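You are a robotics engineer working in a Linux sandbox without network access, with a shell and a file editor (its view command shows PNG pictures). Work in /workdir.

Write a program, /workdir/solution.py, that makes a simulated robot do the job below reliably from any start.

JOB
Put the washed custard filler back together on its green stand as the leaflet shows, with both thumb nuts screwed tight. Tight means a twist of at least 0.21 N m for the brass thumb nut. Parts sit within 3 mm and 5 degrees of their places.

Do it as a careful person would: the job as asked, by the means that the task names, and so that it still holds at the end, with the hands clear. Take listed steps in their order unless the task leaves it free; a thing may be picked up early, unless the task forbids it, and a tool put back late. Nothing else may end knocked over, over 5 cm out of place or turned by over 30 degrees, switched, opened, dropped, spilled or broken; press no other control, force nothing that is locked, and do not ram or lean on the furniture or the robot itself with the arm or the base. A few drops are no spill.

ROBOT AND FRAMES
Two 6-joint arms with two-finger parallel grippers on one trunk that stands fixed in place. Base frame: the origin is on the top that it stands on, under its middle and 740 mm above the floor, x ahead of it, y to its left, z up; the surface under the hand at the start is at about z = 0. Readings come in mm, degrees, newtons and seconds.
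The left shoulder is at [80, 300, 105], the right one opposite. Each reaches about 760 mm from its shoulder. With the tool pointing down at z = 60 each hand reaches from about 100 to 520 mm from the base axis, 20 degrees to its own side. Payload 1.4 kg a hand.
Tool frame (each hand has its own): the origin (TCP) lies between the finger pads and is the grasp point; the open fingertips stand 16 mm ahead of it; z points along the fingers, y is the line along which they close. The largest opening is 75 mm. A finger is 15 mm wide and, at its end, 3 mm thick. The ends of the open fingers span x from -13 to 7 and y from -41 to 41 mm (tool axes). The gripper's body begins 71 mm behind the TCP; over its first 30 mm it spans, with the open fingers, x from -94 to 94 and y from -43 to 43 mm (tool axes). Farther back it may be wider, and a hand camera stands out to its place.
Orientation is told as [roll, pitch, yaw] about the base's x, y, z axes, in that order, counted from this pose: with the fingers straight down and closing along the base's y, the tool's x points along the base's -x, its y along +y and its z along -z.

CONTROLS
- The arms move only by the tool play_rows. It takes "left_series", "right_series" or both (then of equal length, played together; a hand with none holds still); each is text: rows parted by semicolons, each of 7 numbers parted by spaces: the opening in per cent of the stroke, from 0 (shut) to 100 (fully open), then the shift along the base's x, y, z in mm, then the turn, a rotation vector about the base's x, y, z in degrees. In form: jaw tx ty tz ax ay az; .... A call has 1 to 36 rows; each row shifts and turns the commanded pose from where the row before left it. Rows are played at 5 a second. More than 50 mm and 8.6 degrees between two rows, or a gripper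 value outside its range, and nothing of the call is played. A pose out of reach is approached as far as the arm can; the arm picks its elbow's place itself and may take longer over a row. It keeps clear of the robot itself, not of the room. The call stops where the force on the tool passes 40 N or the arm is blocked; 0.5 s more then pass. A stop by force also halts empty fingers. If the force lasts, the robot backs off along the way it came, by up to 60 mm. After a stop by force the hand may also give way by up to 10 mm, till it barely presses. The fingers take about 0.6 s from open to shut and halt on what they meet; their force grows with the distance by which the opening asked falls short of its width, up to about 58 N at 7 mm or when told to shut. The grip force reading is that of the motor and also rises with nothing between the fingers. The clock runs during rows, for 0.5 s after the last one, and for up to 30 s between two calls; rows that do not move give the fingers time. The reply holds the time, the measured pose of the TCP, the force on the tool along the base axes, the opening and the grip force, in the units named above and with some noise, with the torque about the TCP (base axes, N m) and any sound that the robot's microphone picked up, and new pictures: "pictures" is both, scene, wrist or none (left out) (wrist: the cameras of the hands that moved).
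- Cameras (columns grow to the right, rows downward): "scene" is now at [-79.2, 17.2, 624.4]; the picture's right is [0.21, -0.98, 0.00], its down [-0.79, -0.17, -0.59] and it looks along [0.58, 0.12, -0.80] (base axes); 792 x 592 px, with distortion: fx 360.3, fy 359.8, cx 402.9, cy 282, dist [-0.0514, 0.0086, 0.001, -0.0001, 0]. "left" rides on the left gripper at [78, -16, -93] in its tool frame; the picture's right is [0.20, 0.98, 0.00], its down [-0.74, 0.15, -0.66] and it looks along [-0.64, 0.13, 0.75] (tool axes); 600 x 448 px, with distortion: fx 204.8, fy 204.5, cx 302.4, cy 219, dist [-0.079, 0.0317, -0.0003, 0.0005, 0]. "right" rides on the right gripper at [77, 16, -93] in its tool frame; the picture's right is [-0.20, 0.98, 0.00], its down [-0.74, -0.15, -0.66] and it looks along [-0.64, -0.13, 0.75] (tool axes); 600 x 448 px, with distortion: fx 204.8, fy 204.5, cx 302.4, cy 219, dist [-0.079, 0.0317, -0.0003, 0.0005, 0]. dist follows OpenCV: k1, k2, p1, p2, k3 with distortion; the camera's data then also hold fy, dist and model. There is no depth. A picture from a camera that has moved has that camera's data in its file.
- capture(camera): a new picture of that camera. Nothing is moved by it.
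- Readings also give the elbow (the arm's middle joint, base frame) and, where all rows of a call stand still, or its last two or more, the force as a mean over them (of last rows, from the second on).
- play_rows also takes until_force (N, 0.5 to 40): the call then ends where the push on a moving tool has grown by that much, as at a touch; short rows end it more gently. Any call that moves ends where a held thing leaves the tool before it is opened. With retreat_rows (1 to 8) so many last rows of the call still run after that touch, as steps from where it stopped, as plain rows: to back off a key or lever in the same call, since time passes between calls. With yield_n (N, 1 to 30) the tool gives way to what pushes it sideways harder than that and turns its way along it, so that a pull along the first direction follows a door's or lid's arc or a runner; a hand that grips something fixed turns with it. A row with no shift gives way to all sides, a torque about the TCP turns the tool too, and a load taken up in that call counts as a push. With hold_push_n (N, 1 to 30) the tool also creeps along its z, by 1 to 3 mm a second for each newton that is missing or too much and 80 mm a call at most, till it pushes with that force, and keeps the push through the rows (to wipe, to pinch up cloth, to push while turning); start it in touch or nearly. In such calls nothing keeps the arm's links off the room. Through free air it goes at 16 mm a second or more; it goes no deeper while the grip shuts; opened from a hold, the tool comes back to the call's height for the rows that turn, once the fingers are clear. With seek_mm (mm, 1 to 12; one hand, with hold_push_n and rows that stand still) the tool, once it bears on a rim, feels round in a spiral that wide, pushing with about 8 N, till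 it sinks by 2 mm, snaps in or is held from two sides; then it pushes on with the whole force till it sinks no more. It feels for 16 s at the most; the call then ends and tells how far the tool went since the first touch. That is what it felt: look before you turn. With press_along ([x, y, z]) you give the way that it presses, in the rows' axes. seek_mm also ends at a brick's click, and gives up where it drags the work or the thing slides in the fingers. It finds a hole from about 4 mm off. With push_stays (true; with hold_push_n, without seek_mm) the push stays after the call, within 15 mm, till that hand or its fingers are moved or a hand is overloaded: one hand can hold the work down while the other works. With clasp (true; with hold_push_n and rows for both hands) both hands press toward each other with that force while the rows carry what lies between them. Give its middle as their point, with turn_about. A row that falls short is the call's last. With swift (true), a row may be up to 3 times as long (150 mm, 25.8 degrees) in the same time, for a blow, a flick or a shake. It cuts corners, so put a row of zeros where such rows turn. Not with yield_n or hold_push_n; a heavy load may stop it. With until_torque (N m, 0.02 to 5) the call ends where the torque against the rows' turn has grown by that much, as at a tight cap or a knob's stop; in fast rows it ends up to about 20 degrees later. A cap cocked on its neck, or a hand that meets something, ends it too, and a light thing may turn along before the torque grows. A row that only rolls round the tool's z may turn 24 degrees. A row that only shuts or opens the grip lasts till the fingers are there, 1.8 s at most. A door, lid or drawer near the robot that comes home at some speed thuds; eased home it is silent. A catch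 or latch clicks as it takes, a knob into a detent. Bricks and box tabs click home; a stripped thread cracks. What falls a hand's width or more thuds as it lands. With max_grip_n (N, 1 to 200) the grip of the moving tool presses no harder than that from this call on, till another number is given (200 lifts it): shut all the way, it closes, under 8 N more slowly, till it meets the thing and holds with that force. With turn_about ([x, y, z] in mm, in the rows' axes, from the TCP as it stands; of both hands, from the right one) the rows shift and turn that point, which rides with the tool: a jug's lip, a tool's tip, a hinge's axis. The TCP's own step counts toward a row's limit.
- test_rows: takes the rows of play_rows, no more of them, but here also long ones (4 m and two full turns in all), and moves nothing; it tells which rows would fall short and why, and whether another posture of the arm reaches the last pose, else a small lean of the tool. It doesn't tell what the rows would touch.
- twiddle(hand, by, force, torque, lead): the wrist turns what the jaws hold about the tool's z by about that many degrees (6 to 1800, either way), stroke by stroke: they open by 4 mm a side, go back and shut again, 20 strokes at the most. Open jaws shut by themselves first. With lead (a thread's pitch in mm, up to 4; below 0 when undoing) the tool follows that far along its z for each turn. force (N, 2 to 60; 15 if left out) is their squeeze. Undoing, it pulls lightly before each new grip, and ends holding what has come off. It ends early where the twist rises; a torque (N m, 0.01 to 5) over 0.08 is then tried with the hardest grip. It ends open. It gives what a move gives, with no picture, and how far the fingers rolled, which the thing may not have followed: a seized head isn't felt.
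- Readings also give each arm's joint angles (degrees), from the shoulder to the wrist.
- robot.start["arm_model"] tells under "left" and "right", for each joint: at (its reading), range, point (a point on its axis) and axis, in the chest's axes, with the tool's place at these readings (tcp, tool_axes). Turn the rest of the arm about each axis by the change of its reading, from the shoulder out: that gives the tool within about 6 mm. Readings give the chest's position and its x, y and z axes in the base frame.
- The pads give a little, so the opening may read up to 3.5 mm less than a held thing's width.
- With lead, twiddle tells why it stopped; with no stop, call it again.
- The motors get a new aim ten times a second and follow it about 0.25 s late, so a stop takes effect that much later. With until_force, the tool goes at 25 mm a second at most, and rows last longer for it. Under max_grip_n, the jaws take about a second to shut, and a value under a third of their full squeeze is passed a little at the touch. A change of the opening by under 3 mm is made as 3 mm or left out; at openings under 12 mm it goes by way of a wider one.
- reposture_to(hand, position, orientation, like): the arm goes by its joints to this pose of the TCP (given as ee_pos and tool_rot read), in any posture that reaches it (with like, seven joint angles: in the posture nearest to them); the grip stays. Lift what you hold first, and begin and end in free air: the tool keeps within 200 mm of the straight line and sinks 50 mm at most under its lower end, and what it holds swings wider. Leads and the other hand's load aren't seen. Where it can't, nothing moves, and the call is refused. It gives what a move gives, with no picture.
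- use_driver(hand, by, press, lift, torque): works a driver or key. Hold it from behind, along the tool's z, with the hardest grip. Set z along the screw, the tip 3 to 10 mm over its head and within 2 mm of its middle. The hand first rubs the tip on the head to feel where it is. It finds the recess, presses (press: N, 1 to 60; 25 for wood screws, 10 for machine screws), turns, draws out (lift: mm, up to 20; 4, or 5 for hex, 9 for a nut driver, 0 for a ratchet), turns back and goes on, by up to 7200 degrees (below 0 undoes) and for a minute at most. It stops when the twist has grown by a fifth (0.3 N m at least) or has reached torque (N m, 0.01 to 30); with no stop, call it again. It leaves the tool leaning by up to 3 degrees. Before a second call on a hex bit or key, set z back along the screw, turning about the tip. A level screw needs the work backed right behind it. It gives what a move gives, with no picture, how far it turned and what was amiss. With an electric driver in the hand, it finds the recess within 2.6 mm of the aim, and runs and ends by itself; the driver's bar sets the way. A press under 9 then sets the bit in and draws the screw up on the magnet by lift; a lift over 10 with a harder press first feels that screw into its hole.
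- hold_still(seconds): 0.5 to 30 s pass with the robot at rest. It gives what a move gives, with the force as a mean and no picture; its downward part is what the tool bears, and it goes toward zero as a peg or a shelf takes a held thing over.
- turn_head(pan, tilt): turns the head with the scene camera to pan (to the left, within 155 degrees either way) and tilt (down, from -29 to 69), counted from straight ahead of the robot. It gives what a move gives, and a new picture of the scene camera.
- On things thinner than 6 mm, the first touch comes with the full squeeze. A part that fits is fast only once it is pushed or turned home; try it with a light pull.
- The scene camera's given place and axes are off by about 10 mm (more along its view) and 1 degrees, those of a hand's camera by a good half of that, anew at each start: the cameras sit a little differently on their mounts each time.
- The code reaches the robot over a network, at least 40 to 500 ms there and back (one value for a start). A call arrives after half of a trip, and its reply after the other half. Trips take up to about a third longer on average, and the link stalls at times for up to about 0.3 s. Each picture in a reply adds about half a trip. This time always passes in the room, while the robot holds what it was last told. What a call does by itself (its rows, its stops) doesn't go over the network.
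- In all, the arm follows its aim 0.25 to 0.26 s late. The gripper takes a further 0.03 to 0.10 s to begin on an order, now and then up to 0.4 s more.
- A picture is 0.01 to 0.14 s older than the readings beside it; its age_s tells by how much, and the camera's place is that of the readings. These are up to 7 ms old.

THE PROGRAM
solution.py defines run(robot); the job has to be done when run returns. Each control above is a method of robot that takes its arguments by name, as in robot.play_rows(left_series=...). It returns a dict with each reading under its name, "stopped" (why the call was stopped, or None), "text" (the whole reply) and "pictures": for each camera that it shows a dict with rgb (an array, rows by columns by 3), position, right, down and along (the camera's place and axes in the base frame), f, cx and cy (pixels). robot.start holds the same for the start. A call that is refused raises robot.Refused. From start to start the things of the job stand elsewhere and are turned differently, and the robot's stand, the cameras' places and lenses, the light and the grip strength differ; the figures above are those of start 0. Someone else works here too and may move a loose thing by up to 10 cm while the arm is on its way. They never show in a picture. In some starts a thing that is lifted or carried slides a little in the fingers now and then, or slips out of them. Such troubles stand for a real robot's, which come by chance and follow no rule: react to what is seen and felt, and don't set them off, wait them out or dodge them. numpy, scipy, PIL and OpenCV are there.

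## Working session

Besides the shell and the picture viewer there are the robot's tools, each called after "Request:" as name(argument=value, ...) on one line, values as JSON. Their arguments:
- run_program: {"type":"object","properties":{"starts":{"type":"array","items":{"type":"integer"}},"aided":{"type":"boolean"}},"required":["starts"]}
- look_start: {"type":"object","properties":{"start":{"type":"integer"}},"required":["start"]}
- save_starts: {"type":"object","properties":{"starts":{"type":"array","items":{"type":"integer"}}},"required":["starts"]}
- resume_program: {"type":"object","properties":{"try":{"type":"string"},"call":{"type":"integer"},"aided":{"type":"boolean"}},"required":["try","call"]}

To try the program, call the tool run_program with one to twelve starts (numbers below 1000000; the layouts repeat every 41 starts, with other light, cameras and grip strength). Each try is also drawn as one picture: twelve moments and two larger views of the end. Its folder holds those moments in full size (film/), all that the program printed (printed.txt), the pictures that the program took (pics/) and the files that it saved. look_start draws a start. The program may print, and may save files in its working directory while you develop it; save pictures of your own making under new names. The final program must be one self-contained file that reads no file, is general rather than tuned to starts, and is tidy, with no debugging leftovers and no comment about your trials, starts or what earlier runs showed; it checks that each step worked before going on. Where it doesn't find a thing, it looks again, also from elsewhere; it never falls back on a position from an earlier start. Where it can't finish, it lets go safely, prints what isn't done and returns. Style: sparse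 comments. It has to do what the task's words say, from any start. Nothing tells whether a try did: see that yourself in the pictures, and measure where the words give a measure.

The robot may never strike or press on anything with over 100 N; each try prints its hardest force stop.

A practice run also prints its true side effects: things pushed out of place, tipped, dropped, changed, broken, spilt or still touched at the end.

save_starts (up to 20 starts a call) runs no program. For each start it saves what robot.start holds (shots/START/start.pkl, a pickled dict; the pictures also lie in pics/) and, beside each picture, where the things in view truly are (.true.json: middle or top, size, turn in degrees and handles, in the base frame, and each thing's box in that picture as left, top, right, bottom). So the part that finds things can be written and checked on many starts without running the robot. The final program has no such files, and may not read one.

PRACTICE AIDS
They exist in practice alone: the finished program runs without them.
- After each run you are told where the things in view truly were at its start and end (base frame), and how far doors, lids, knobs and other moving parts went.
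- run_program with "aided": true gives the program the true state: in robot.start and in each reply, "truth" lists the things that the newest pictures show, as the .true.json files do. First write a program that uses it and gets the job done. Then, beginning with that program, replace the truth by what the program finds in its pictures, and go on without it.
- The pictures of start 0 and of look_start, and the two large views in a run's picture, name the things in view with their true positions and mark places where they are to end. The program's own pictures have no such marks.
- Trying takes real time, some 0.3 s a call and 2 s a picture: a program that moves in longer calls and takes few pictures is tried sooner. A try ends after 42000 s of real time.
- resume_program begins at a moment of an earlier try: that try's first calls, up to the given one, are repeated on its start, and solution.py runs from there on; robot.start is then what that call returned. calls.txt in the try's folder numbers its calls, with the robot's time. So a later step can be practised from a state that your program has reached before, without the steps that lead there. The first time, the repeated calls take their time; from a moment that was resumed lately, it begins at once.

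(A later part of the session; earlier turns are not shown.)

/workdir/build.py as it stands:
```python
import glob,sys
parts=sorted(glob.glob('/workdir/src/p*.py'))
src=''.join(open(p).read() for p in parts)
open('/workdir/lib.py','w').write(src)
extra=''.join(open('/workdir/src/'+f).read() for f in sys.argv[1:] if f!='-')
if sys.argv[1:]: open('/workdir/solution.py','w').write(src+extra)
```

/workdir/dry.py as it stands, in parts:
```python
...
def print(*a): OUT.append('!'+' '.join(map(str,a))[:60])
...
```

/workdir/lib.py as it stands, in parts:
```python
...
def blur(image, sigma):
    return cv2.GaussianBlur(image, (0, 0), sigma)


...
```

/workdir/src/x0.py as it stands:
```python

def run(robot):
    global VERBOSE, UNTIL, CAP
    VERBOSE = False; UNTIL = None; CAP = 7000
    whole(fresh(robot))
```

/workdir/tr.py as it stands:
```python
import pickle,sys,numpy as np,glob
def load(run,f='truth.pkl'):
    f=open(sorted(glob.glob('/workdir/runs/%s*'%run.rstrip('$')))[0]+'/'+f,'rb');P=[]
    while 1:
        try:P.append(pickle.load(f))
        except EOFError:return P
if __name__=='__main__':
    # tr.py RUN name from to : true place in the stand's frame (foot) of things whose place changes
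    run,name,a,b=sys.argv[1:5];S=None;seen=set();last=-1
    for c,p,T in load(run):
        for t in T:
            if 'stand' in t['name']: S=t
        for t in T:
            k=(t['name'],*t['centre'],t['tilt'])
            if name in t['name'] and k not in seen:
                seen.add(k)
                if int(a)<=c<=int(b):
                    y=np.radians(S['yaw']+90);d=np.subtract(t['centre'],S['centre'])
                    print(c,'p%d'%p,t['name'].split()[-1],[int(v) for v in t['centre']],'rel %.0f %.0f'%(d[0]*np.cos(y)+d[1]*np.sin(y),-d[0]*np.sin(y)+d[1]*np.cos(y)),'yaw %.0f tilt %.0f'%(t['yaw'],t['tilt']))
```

View /tmp/m.png

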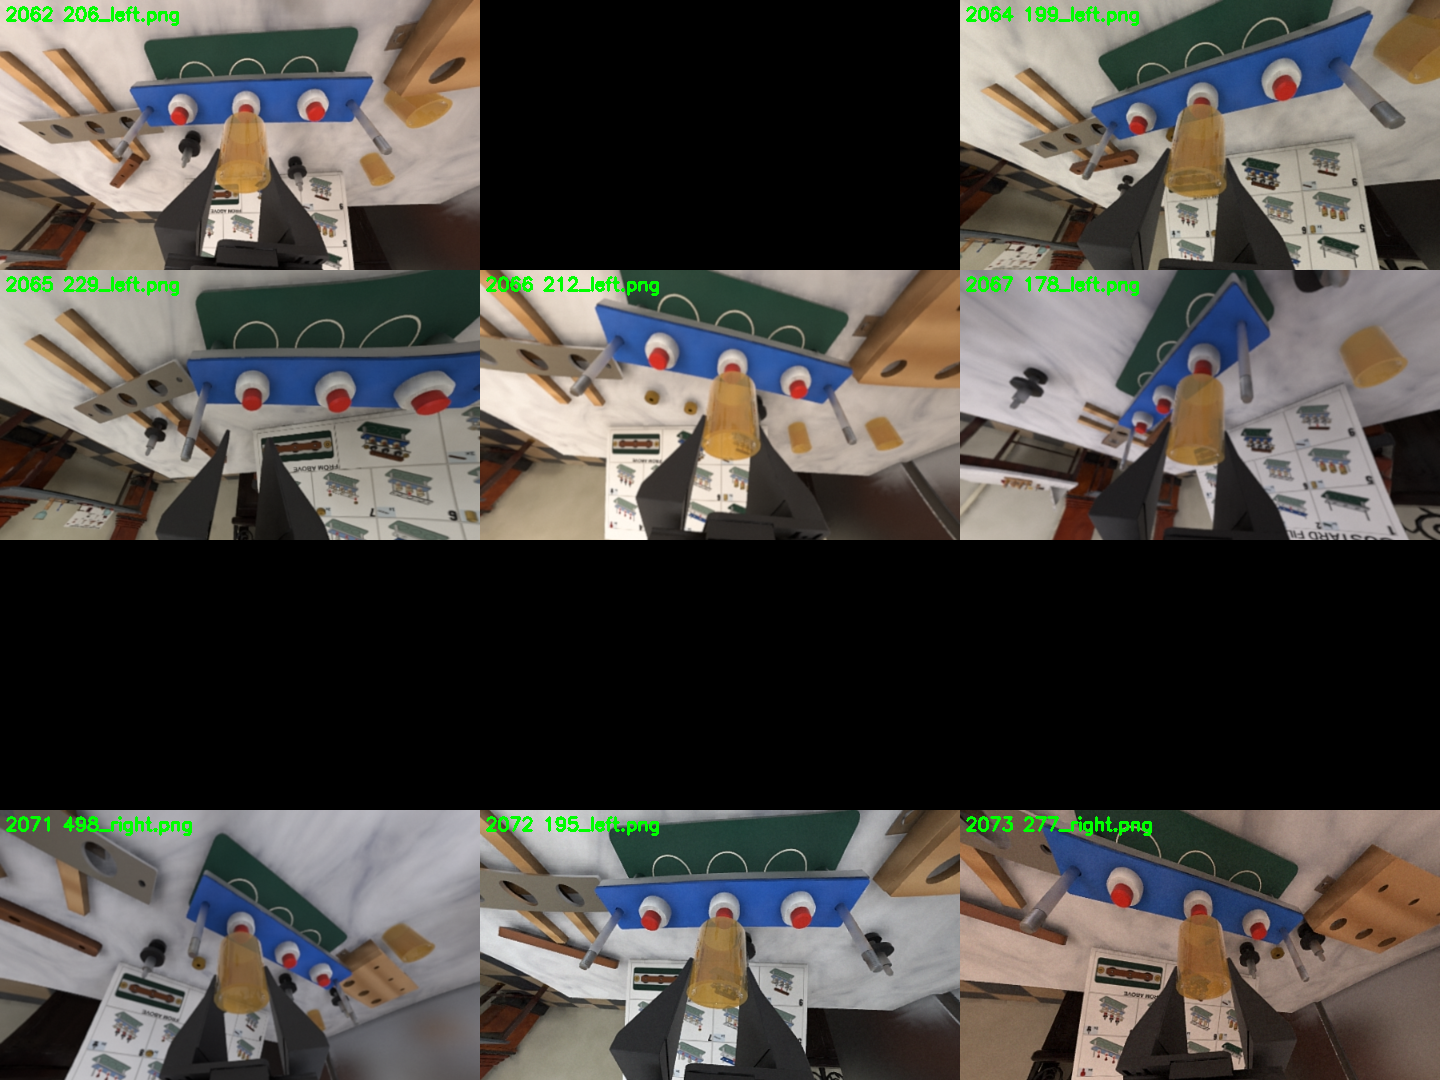

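```bash
cd /workdir && python - <<'E'
import cv2,glob,json,numpy as np
rows=[]
for s in (2063,2068,2069,2070):
    hits=[]
    fs=sorted(glob.glob(f'/workdir/runs/092_start{s}/pics/*t.png'),key=lambda f:int(f.split('/')[-1].split('_')[0]))
    for f in fs:
        im=cv2.imread(f); b,g,r=cv2.split(cv2.blur(im,(3,3)).astype(np.float32)+4)
        blue=((b>1.6*r)&(b>60)).astype(np.uint8)
        if blue.sum()<1500: continue
        n,l,st,c=cv2.connectedComponentsWithStats(blue)
        P=np.argwhere(np.isin(l,[k for k in range(1,n) if st[k,4]>100]))[:,::-1]
        if not len(P): continue
        near=np.zeros_like(blue); cv2.fillConvexPoly(near,cv2.convexHull(P.astype(np.int32)),1); near=cv2.dilate(near,np.ones((21,21),np.uint8))
        red=((r>2*g)&(r>1.9*b)&(r>75)&(abs(np.log(g/b))<.25)).astype(np.uint8)
        n,l,st,c=cv2.connectedComponentsWithStats(cv2.morphologyEx(red,cv2.MORPH_CLOSE,np.ones((5,5),np.uint8)))
        a=[k for k in range(1,n) if near[int(c[k,1]),int(c[k,0])] and 80<st[k,4]<4000]
        if len(a)>=2: hits.append(f)
    print(s,[h.split('/')[-1] for h in hits])
    I=[]
    for f in hits[-4:]:
        c=cv2.resize(cv2.imread(f),(400,299)); cv2.putText(c,f'{s} '+f.split('/')[-1],(5,20),0,.6,(0,255,0),2); I.append(c)
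    rows.append(np.hstack(I+[np.zeros((299,400,3),np.uint8)]*(4-len(I))))
cv2.imwrite('/tmp/m.png',np.vstack(rows))
E
```

```text
2063 ['200_left.png', '205_left.png', '221_left.png', '237_left.png', '245_left.png']
2068 ['158_left.png', '176_left.png', '188_left.png', '195_left.png', '206_left.png']
2069 ['171_left.png', '181_left.png', '188_left.png', '197_left.png', '205_left.png', '217_left.png', '224_left.png']
2070 ['163_left.png', '180_left.png', '191_left.png', '197_left.png']
```

View /tmp/m.png

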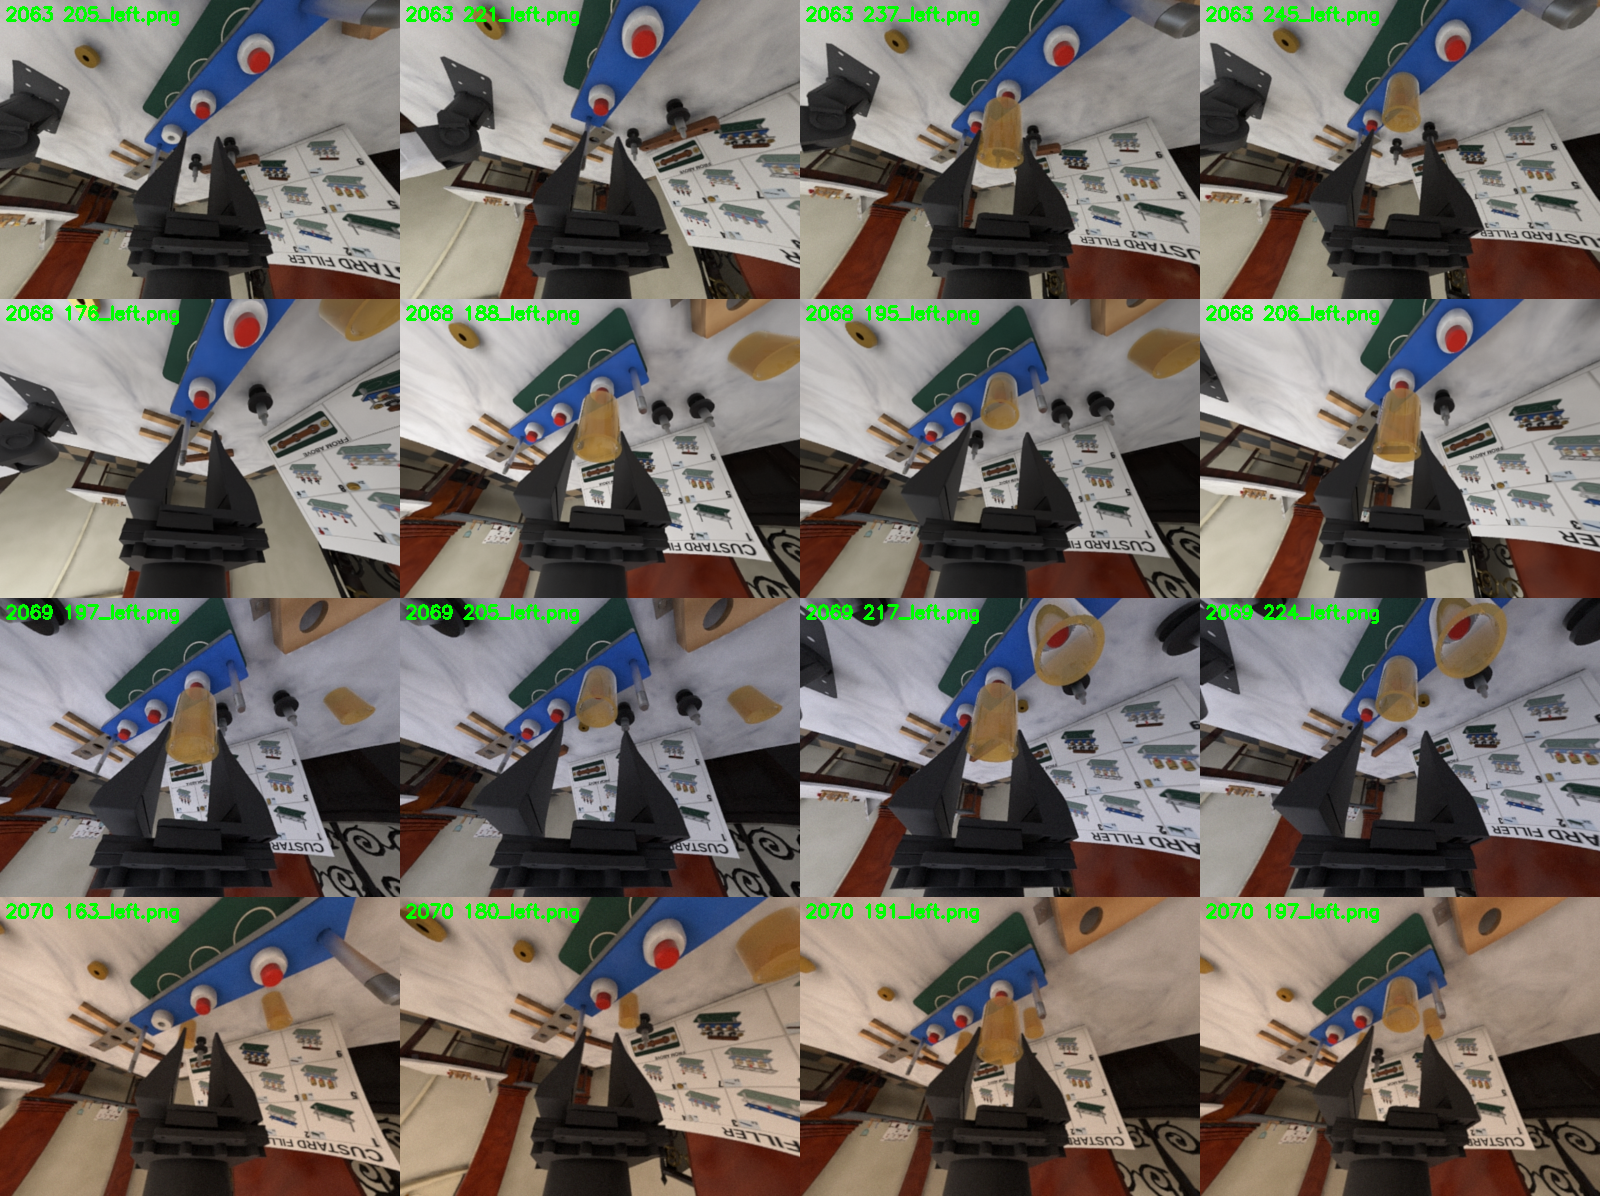

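```bash
cd /workdir && ls runs/092_start2071/pics/*.png | xargs -n1 basename | sort -n | tr '\n' ' ' | cut -c1-2600; echo; grep play_rows runs/092_start2071/calls.txt | awk '$2>300 && $2<620 {printf "%s:%s ",$1,$2}'; echo; sed -n '/def reach_for/,/def aimed/p' src/p7_job.py
```

```text
000_left.png 000_right.png 000_scene.png 004_scene.png 005_left.png 007_left.png 008_left.png 010_left.png 012_left.png 015_right.png 016_right.png 018_right.png 019_right.png 023_right.png 026_scene.png 027_right.png 029_right.png 032_right.png 034_right.png 040_right.png 042_right.png 043_right.png 047_right.png 048_right.png 049_right.png 051_right.png 058_right.png 071_left.png 074_left.png 080_left.png 086_left.png 088_left.png 116_left.png 156_left.png 158_left.png 159_left.png 162_scene.png 163_left.png 166_scene.png 167_left.png 188_left.png 191_left.png 196_left.png 202_left.png 203_left.png 371_left.png 410_left.png 411_left.png 418_left.png 425_left.png 426_left.png 428_left.png 430_left.png 436_left.png 442_left.png 443_left.png 445_left.png 451_left.png 457_left.png 458_left.png 460_left.png 466_left.png 471_left.png 472_left.png 474_left.png 479_left.png 487_left.png 489_right.png 491_right.png 492_right.png 498_right.png 504_right.png 506_left.png 508_left.png 514_left.png 520_left.png 521_left.png 523_left.png 529_left.png 536_left.png 538_right.png 542_right.png 547_right.png 548_right.png 549_right.png 552_right.png 553_right.png 554_right.png 556_right.png 557_right.png 558_right.png 561_right.png 562_right.png 564_right.png 569_right.png 575_right.png 580_right.png 582_left.png 584_left.png 589_left.png 596_left.png 598_left.png 599_left.png 654_left.png 657_left.png 658_left.png 739_left.png 741_left.png 742_left.png 801_left.png 803_left.png 804_left.png 815_left.png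 817_left.png 832_left.png 834_left.png 835_left.png 846_left.png 849_right.png 851_right.png 856_right.png 861_right.png 876_right.png 878_left.png 880_left.png 886_left.png 899_left.png 900_left.png 902_left.png 908_left.png 922_left.png 925_right.png 927_right.png 928_right.png 934_right.png 936_right.png 937_right.png 938_right.png 941_right.png 942_right.png 943_right.png 945_right.png 946_right.png 947_right.png 949_right.png 950_right.png 951_right.png 953_right.png 954_right.png 955_right.png 957_right.png 959_right.png 966_right.png 968_scene.png 

135:309.4 137:327.9 138:336.7 140:357.2 141:359.6 146:361.5 159:371.8 160:373.8 161:376.4 162:379.0 163:380.9 164:383.3 165:385.9 166:388.2 167:394.0 168:397.7 169:401.7 170:402.5 171:403.9 172:406.1 173:411.4 180:413.7 194:417.3 196:418.6 199:420.3 203:422.0 205:423.6 207:425.1 210:426.7 213:428.4 216:430.0 220:431.8 222:433.3 225:434.9 227:436.3 231:438.1 233:439.6 236:441.2 238:442.7 242:446.4 244:447.9 247:449.6 249:451.1 251:452.6 253:454.2 259:456.1 262:457.8 266:459.6 270:461.3 272:462.9 274:464.4 278:466.1 280:467.7 282:469.2 284:470.8 293:473.1 295:474.6 297:476.2 299:477.5 302:479.1 304:480.7 307:482.4 311:484.1 313:485.7 321:487.9 327:489.9 330:491.5 333:493.2 335:494.5 337:500.8 341:504.8 343:506.3 347:508.1 351:509.6 356:511.5 358:513.2 360:514.5 362:516.0 364:517.5 366:519.1 368:520.6 370:521.9 374:530.0 375:532.7 376:535.2 377:537.3 378:539.7 379:541.9 380:544.1 381:552.9 382:555.3 383:558.5 384:561.0 385:562.6 386:565.2 387:566.0 388:567.4 389:569.8 390:573.5 391:581.0 392:583.8 393:586.4 394:588.5 395:591.0 396:593.4 397:596.0 398:598.2 399:604.1 400:607.9 401:611.9 402:612.7 403:614.1 404:616.0 
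    def reach_for(self, arm, part, grasp):
        """Brings the open fingers round a part after a last look at it; returns their pose in its frame,
        or None if the part is too far from where it was."""
        part.failed.append(grasp)
        hold = inverse(part.pose) @ grasp
        self.hover(arm, shifted(grasp, (part.over(grasp) + 15) * UP), 1.8)
        self.sight(self.look(arm), part, 2)
        if length(offset(part.pose @ hold, grasp)) > 12:
            part.failed.pop()
            return None
        self.slide(arm, shifted(part.pose @ hold, 6 * UP), 5, still=0)
        arm.settle(part.pose @ hold, 1.1)
        return hold

    def pick(self, part, places, rise):
        """Takes a loose part so that it can be brought to one of the places; returns the arm."""
        world, kind = self.world, part.kind
        _, arm, grasp, arm.jaw = self.plan(part, places, rise)
        self.take_turn(arm)
        part.failed.append(grasp)
        self.overlook(arm, part, grasp)
        part.failed.pop()
        view = self.look(arm)
        self.sight(view, part, 8)
        world.review(view)
        world.scan(view)
        for _ in range(3):
            _, _, grasp, arm.jaw = self.plan(part, places, rise, [arm])
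            if (hold := self.reach_for(arm, part, grasp)) is not None:
                break
        else:
            raise Trouble(f'the {kind} keeps shifting')
        arm.set_jaw(0, FITS[kind].squeeze)
        arm.held, arm.grip, arm.snags, part.arm = part, inverse(arm.tool()) @ part.pose, 0, arm
        arm.grip[1, 3] -= apply(arm.grip @ hold, PAD)[1]
        arm.taken, part.origin = arm.grip, part.pose
        self.check_hold(arm)
        foot = part.origin[2, 3]
        self.rise(arm, 40 if foot < 60 else max(FITS[kind].entry + 12 - foot, 25), kind)
        return arm

    def release(self, arm):
        part = arm.held
        part.pose = arm.tool() @ arm.grip
        arm.relax()
        arm.set_jaw(width(part.kind, arm.grip) + 12)
        part.arm = arm.held = None
        self.calibration.loosen(.4, .15)
        if sideways(arm.tool()):
            arm.shift(arm.tool() @ BACK, 6)
        self.rise(arm, max(part.over(arm.tool()), 0) + 22, part.kind, picture=True)

    def let_go(self, arm):
        """Gives up the held part, after lowering it onto whatever is below if it is still in the fingers."""
        part, planner, path = arm.held, Planner(self.world, arm), []
        while self.holds(arm):
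            q = arm.solve(shifted(arm.tool(), -4 * (len(path) + 1) * UP))
            if arm.room(q) < 0 or planner.gap(q, arm.span(), 1) < 0:
                break
            path.append(q)
        if path:
            arm.play(arm.aims(path), 1)
        self.release(arm)
        self.world.doubt(part)

    def put_down(self, arm, choices):
        """Sets the held part down at the first of these places that its grip allows."""
        part, planner = arm.held, Planner(self.world, arm)
        for stops in choices:
            k = planner.setting(part.kind, arm.grip, stops, 40)[1]
            if k is not None:
                M = stops[k] @ inverse(arm.grip)
                self.hover(arm, shifted(M, 28 * UP), 2)
                self.inspect(arm)
                M = stops[k] @ inverse(arm.grip)
                arm.settle(shifted(M, 2 * UP), 1., 2)
                arm.shift(shifted(M, -UP), 1)
                arm.play(still=8, jaw=arm.opening + 5)
                self.release(arm)
                part.pose, part.seen_from = settled(part.kind, stops[k]), np.inf
                return
        raise Trouble(f'no place to put the {part.kind} down')

    def set_aside(self, arm):
        self.put_down(arm, chain(rests(self.world, arm.held), [arm.held.origin[None]]))

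    def relay(self, part, suits):
        """Moves a part to the first free place that suits; tells whether there was one."""
        for stops in rests(self.world, part):
            if plan_move(self.world, part, stops, 40).arm and suits(stops):
                self.put_down(self.pick(part, stops, 40), chain([stops], rests(self.world, part)))
                part.failed = []
                return True
        return False

    def clear_away(self, part, other):
        near = Obstacles([(other.shape, other.pose)])
        return self.relay(part, lambda stops: near.gap([(part.shape, stops[0])], 46, False) > 45)

    def shove(self, part):
        """Pushes a part out of a corner with the shut fingers; tells whether there was a way."""
        plan, shift = plan_push(self.world, part)
        if not plan.arm:
            return False
        _, arm, start, arm.jaw = plan
        self.take_turn(arm)
        self.overlook(arm, part, start)
        if self.reach_for(arm, part, start) is not None:
            arm.shift(shifted(arm.tool(), shift), 4)
            part.former, part.pose = part.pose, shifted(part.pose, (arm.tool() - start)[:3, 3] * [1, 1, 0])
            part.failed, part.strayed, part.seen_from = [], True, np.inf
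            self.rise(arm, part.over(start) + 20)
        return True

    def make_way(self, part, places, rise):
        """Moves a part to where it can be taken in a way that suits its place, or else into the open, or
        else moves what hinders it."""
        world = self.world
        if movable(world, part):
            if self.relay(part, lambda stops: onward(world, part, stops, places, rise)):
                return
            if not part.awkward or self.clear_away(part, part):
                part.awkward = True
                return
        others = neighbours(world, part)
        if any(movable(world, part, [other]) and self.clear_away(other, part) for other in others):
            return
        part.cornered = True
        if movable(world, part) and self.clear_away(part, part) or self.shove(part):
            return
        part.failed = []
        if not any(self.clear_away(other, part) for other in others):
            if part.match < 1.3:
                world.reject(part)
            raise Trouble(f'no way to bring the {part.kind}')

    def uncover(self, kind):
        """Moves a strip that may lie on a missing part."""
        for part in chain(*map(self.loose, STRIPS[::-1])):
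            if part.origin is None and self.clear_away(part, part):
                return
        raise Missing(f'a {kind} is not to be found')

    def aimed(self, arm, place, height):
```

```bash
cd /workdir && python lint.py && python build.py dev.py x0.py && python -c "import solution; print('ok')"
```

```text
unused globals set()
attrs never set ['cost', 'simplices', 'width', 'OPEN', 'start', 'SLACK', 'search', 'STIFFNESS', 'Refused', 'turn_head', 'DRIFT', 'STAND', 'entry', 'play_rows', 'test_rows', 'SAG', 'FRICTION', 'catch', 'equations', 'CENTRES', 'SCENE', 'groups']
attrs never read ['force']
long lines 0
ok
```

Request:
run_program(starts=[2071,2054,2073], aided=true)

```text
start 2071: the program ran to its end; ended at 1770 s after 691 calls; force stops 0; side effects: none; picture: runs/093_start2071/film.png
truly, at the start (base frame, mm): custard filler stand middle [347.0, 14.0, 84.0], turned -90.0 degrees; white nozzle middle [380.0, 473.0, 26.0], turned 16.0 degrees; white nozzle middle [120.0, 136.0, 26.0], turned -97.0 degrees; white nozzle middle [538.0, 247.0, 26.0], turned -145.0 degrees; blue gasket middle [305.0, -310.0, 18.0], turned -90.0 degrees; red valve middle [295.0, 370.0, 42.0], turned -90.0 degrees; red valve middle [295.0, 300.0, 42.0], turned -90.0 degrees; red valve middle [295.0, 230.0, 42.0], turned -90.0 degrees; amber barrel middle [237.0, 229.0, 31.0], turned 116.0 degrees; amber barrel middle [527.0, 347.0, 31.0], turned 170.0 degrees; amber barrel middle [203.0, 101.0, 31.0], turned -25.0 degrees; clamp plate middle [395.0, -310.0, 19.0], turned -90.0 degrees; wooden push bar middle [558.0, -343.0, 9.0], turned 80.0 degrees; black piston middle [447.0, 133.0, 44.0], turned 12.0 degrees; black piston middle [508.0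, -147.0, 44.0], turned -99.0 degrees; black piston middle [410.0, 292.0, 44.0], turned 71.0 degrees
truly, at the end (base frame, mm): custard filler stand middle [347.0, 14.0, 84.0], turned -90.0 degrees; blue gasket middle [348.0, 14.0, 82.0], turned -90.0 degrees; amber barrel middle [347.0, 91.0, 115.0], turned 71.0 degrees; amber barrel middle [347.0, 14.0, 115.0], turned 125.0 degrees; amber barrel middle [347.0, -62.0, 115.0], turned -56.0 degrees; clamp plate middle [347.0, 14.0, 149.0], turned 90.0 degrees; wooden push bar middle [348.0, 15.0, 197.0], turned 90.0 degrees; black piston middle [347.0, 91.0, 162.0], turned 27.0 degrees; black piston middle [347.0, -62.0, 163.0], turned -69.0 degrees; black piston middle [347.0, 15.0, 163.0], turned 26.0 degrees; brass thumb nut middle [347.0, 136.0, 160.0], turned 119.0 degrees; brass thumb nut middle [348.0, -108.0, 160.0], turned -77.0 degrees
46 the gasket is not right down | 55 no free way for the right arm | 307 the nut is not in the fingers | 691 The filler is together and both nuts are tight. cpu 229 wall 3876 rss 230

start 2054: the program ran to its end; ended at 1538 s after 609 calls; force stops 0; side effects: none; picture: runs/093_start2054/film.png
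truly, at the start (base frame, mm): custard filler stand middle [363.0, -105.0, 84.0], turned -96.0 degrees; white nozzle middle [304.0, 380.0, 26.0], turned 108.0 degrees; white nozzle middle [185.0, -102.0, 26.0], turned -83.0 degrees; white nozzle middle [148.0, -6.0, 26.0], turned 125.0 degrees; blue gasket middle [305.0, -410.0, 18.0], turned -90.0 degrees; red valve middle [295.0, 270.0, 42.0], turned -90.0 degrees; red valve middle [295.0, 200.0, 42.0], turned -90.0 degrees; red valve middle [295.0, 130.0, 42.0], turned -90.0 degrees; amber barrel middle [516.0, 145.0, 31.0], turned -49.0 degrees; amber barrel middle [483.0, 314.0, 31.0], turned -112.0 degrees; amber barrel middle [414.0, 117.0, 31.0], turned 33.0 degrees; clamp plate middle [395.0, -410.0, 19.0], turned -90.0 degrees; wooden push bar middle [546.0, -452.0, 20.0], turned -6.0 degrees; black piston middle [516.0, -39.0, 44.0], turned 119.0 degrees; black piston middle [533.0, -315.0, 44.0], turned -117.0 degrees; black piston middle [495.0, -179.0, 44.0], turned -37.0 degrees
truly, at the end (base frame, mm): custard filler stand middle [363.0, -105.0, 84.0], turned -96.0 degrees; blue gasket middle [363.0, -105.0, 82.0], turned 84.0 degrees; amber barrel middle [362.0, -104.0, 115.0], turned -85.0 degrees; amber barrel middle [355.0, -180.0, 115.0], turned -163.0 degrees; amber barrel middle [371.0, -28.0, 115.0], turned -19.0 degrees; clamp plate middle [363.0, -105.0, 149.0], turned 84.0 degrees; wooden push bar middle [363.0, -105.0, 197.0], turned 84.0 degrees; black piston middle [362.0, -105.0, 162.0], turned 98.0 degrees; black piston middle [371.0, -29.0, 162.0], turned -79.0 degrees; black piston middle [354.0, -181.0, 162.0], turned -73.0 degrees; brass thumb nut middle [349.0, -226.0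, 160.0], turned 52.0 degrees; brass thumb nut middle [377.0, 17.0, 160.0], turned 58.0 degrees
609 The filler is together and both nuts are tight. cpu 92 wall 3337 rss 227

start 2073: the program ran to its end; ended at 1600 s after 644 calls; force stops 0; side effects: none; picture: runs/093_start2073/film.png
truly, at the start (base frame, mm): custard filler stand middle [372.0, -113.0, 84.0], turned -90.0 degrees; white nozzle middle [193.0, 43.0, 26.0], turned -152.0 degrees; white nozzle middle [441.0, 198.0, 26.0], turned 18.0 degrees; white nozzle middle [81.0, 2.0, 26.0], turned -125.0 degrees; blue gasket middle [305.0, -410.0, 18.0], turned -90.0 degrees; red valve middle [295.0, 270.0, 42.0], turned -90.0 degrees; red valve middle [295.0, 200.0, 42.0], turned -90.0 degrees; red valve middle [295.0, 130.0, 42.0], turned -90.0 degrees; amber barrel middle [288.0, 362.0, 31.0], turned 28.0 degrees; amber barrel middle [256.0, -89.0, 31.0], turned -6.0 degrees; amber barrel middle [522.0, -183.0, 31.0], turned -95.0 degrees; clamp plate middle [395.0, -410.0, 19.0], turned -90.0 degrees; wooden push bar middle [525.0, -415.0, 16.0], turned -106.0 degrees; black piston middle [402.0, 129.0, 44.0], turned 153.0 degrees; black piston middle [498.0, -38.0, 44.0], turned 30.0 degrees; black piston middle [484.0, 39.0, 44.0], turned -100.0 degrees
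truly, at the end (base frame, mm): custard filler stand middle [372.0, -113.0, 84.0], turned -90.0 degrees; blue gasket middle [372.0, -113.0, 82.0], turned 90.0 degrees; amber barrel middle [372.0, -38.0, 115.0], turned -63.0 degrees; amber barrel middle [372.0, -189.0, 115.0], turned -6.0 degrees; amber barrel middle [371.0, -113.0, 115.0], turned -79.0 degrees; clamp plate middle [372.0, -113.0, 149.0], turned 90.0 degrees; wooden push bar middle [372.0, -114.0, 197.0], turned 90.0 degrees; black piston middle [371.0, -113.0, 162.0], turned 137.0 degrees; black piston middle [372.0, -189.0, 162.0], turned -30.0 degrees; black piston middle [372.0, -37.0, 163.0], turned -117.0 degrees; brass thumb nut middle [372.0, 9.0, 160.0], turned -176.0 degrees; brass thumb nut middle [372.0, -235.0, 160.0], turned -110.0 degrees
598 the right arm was stopped: it fell short | 644 The filler is together and both nuts are tight. cpu 108 wall 3498 rss 229
```

```bash
cd /workdir && cp final_092.py solution.py && cmp solution.py runs/092_start2062/solution.py && echo "final restored"; grep -n "!!\|>>" runs/093_start2054/log.txt | cut -c1-200; echo ---; grep -B6 -A10 ">> the right arm was stopped" runs/093_start2073/log.txt | cut -c1-260; echo ---; cat > /tmp/f.py <<'E'
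from tr import load
import numpy as np,glob
for r in sorted(glob.glob('runs/09[13]_*')):
    P=list(load(r[5:],'plays.pkl')); F=np.array([np.linalg.norm(p['force']) for p in P]); k=np.argsort(-F)[:2]
    print(r[5:],[(P[i]['call'],round(F[i]),P[i]['held'],P[i]['foot'][:3,3].round().astype(int).tolist()) for i in k])
E
./py /tmp/f.py
```

```text
final restored
123:[609 1538s p122] >> The filler is together and both nuts are tight.
---
[582 1433s p111] pick ('piston', 'right', [498.0, -39.0, -1.0], '30')
[586 1447s p112] enter ('piston', array([ 0. , -0.2,  0. ]))
[590 1453s p112] push True
[593 1458s p113]    q piston True [0.68 0.6  0.63]
[593 1458s p113] on_seat ('piston', -76.0, -0.5)
[593 1458s p113] checkpoint piston
[598 1475s p115] >> the right arm was stopped: it fell short
[612 1512s p117] pick ('bar', 'right', [545.0, -426.0, 15.0], '-158/-30f')
[623 1541s p120] put_down None
[623 1541s p120] relay ('bar', True, [225.0, 0.0, 9.0], 0)
[625 1553s p121] gauge True [0.76 0.29 0.48] jump [ 0.57 -1.56  2.57 -0.24 -0.24  0.05] stand [ 371.24 -116.2 ] -0.28
[631 1567s p122] pick ('bar', 'left', [217.0, 0.0, 0.0], '45/30')
[636 1584s p126] enter ('bar', array([-0.7,  0.1, -0. ]))
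[639 1588s p126] push True
[642 1593s p127]    q bar True [0.71 0.61 1.  ]
[642 1593s p127] on_seat ('bar', 0.0, -0.2)
[642 1593s p127] checkpoint bar
---
091_start1012 [(527, 19, 'piston', [5, -78, 118]), (526, 18, 'piston', [5, -79, 116])]
091_start1013 [(541, 15, 'piston', [0, -78, 118]), (99, 14, None, [0, -1, 94])]
091_start1014 [(543, 18, 'piston', [-2, 76, 116]), (542, 18, 'piston', [-1, 75, 117])]
091_start1017 [(764, 17, 'piston', [3, -74, 117]), (724, 15, 'piston', [0, 77, 118])]
091_start1022 [(544, 14, 'bar', [0, 1, 189]), (69, 12, None, [-1, 0, 97])]
091_start1024 [(511, 19, 'piston', [3, -77, 117]), (512, 18, 'piston', [2, -76, 117])]
091_start1027 [(149, 35, None, [-2, -76, 89]), (146, 29, None, [-2, -76, 96])]
091_start1039 [(761, 15, 'bar', [-2, 1, 188]), (710, 14, 'piston', [2, -1, 117])]
091_start2054 [(176, 31, None, [6, 0, 92]), (175, 29, None, [5, 0, 92])]
091_start2058 [(82, 18, None, [-1, 0, 95]), (79, 17, None, [-1, 0, 105])]
091_start41000 [(601, 11, 'bar', [-1, 0, 189]), (89, 11, None, [0, -1, 103])]
091_start41015 [(147, 15, None, [0, 1, 95]), (665, 14, 'bar', [3, -1, 190])]
093_start2054 [(604, 15, 'bar', [1, -2, 189]), (603, 11, 'bar', [1, -2, 189])]
093_start2071 [(114, 31, None, [-2, 1, 92]), (113, 28, None, [0, 2, 93])]
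093_start2073 [(106, 32, None, [-2, 0, 89]), (104, 32, None, [-1, 0, 92])]
```

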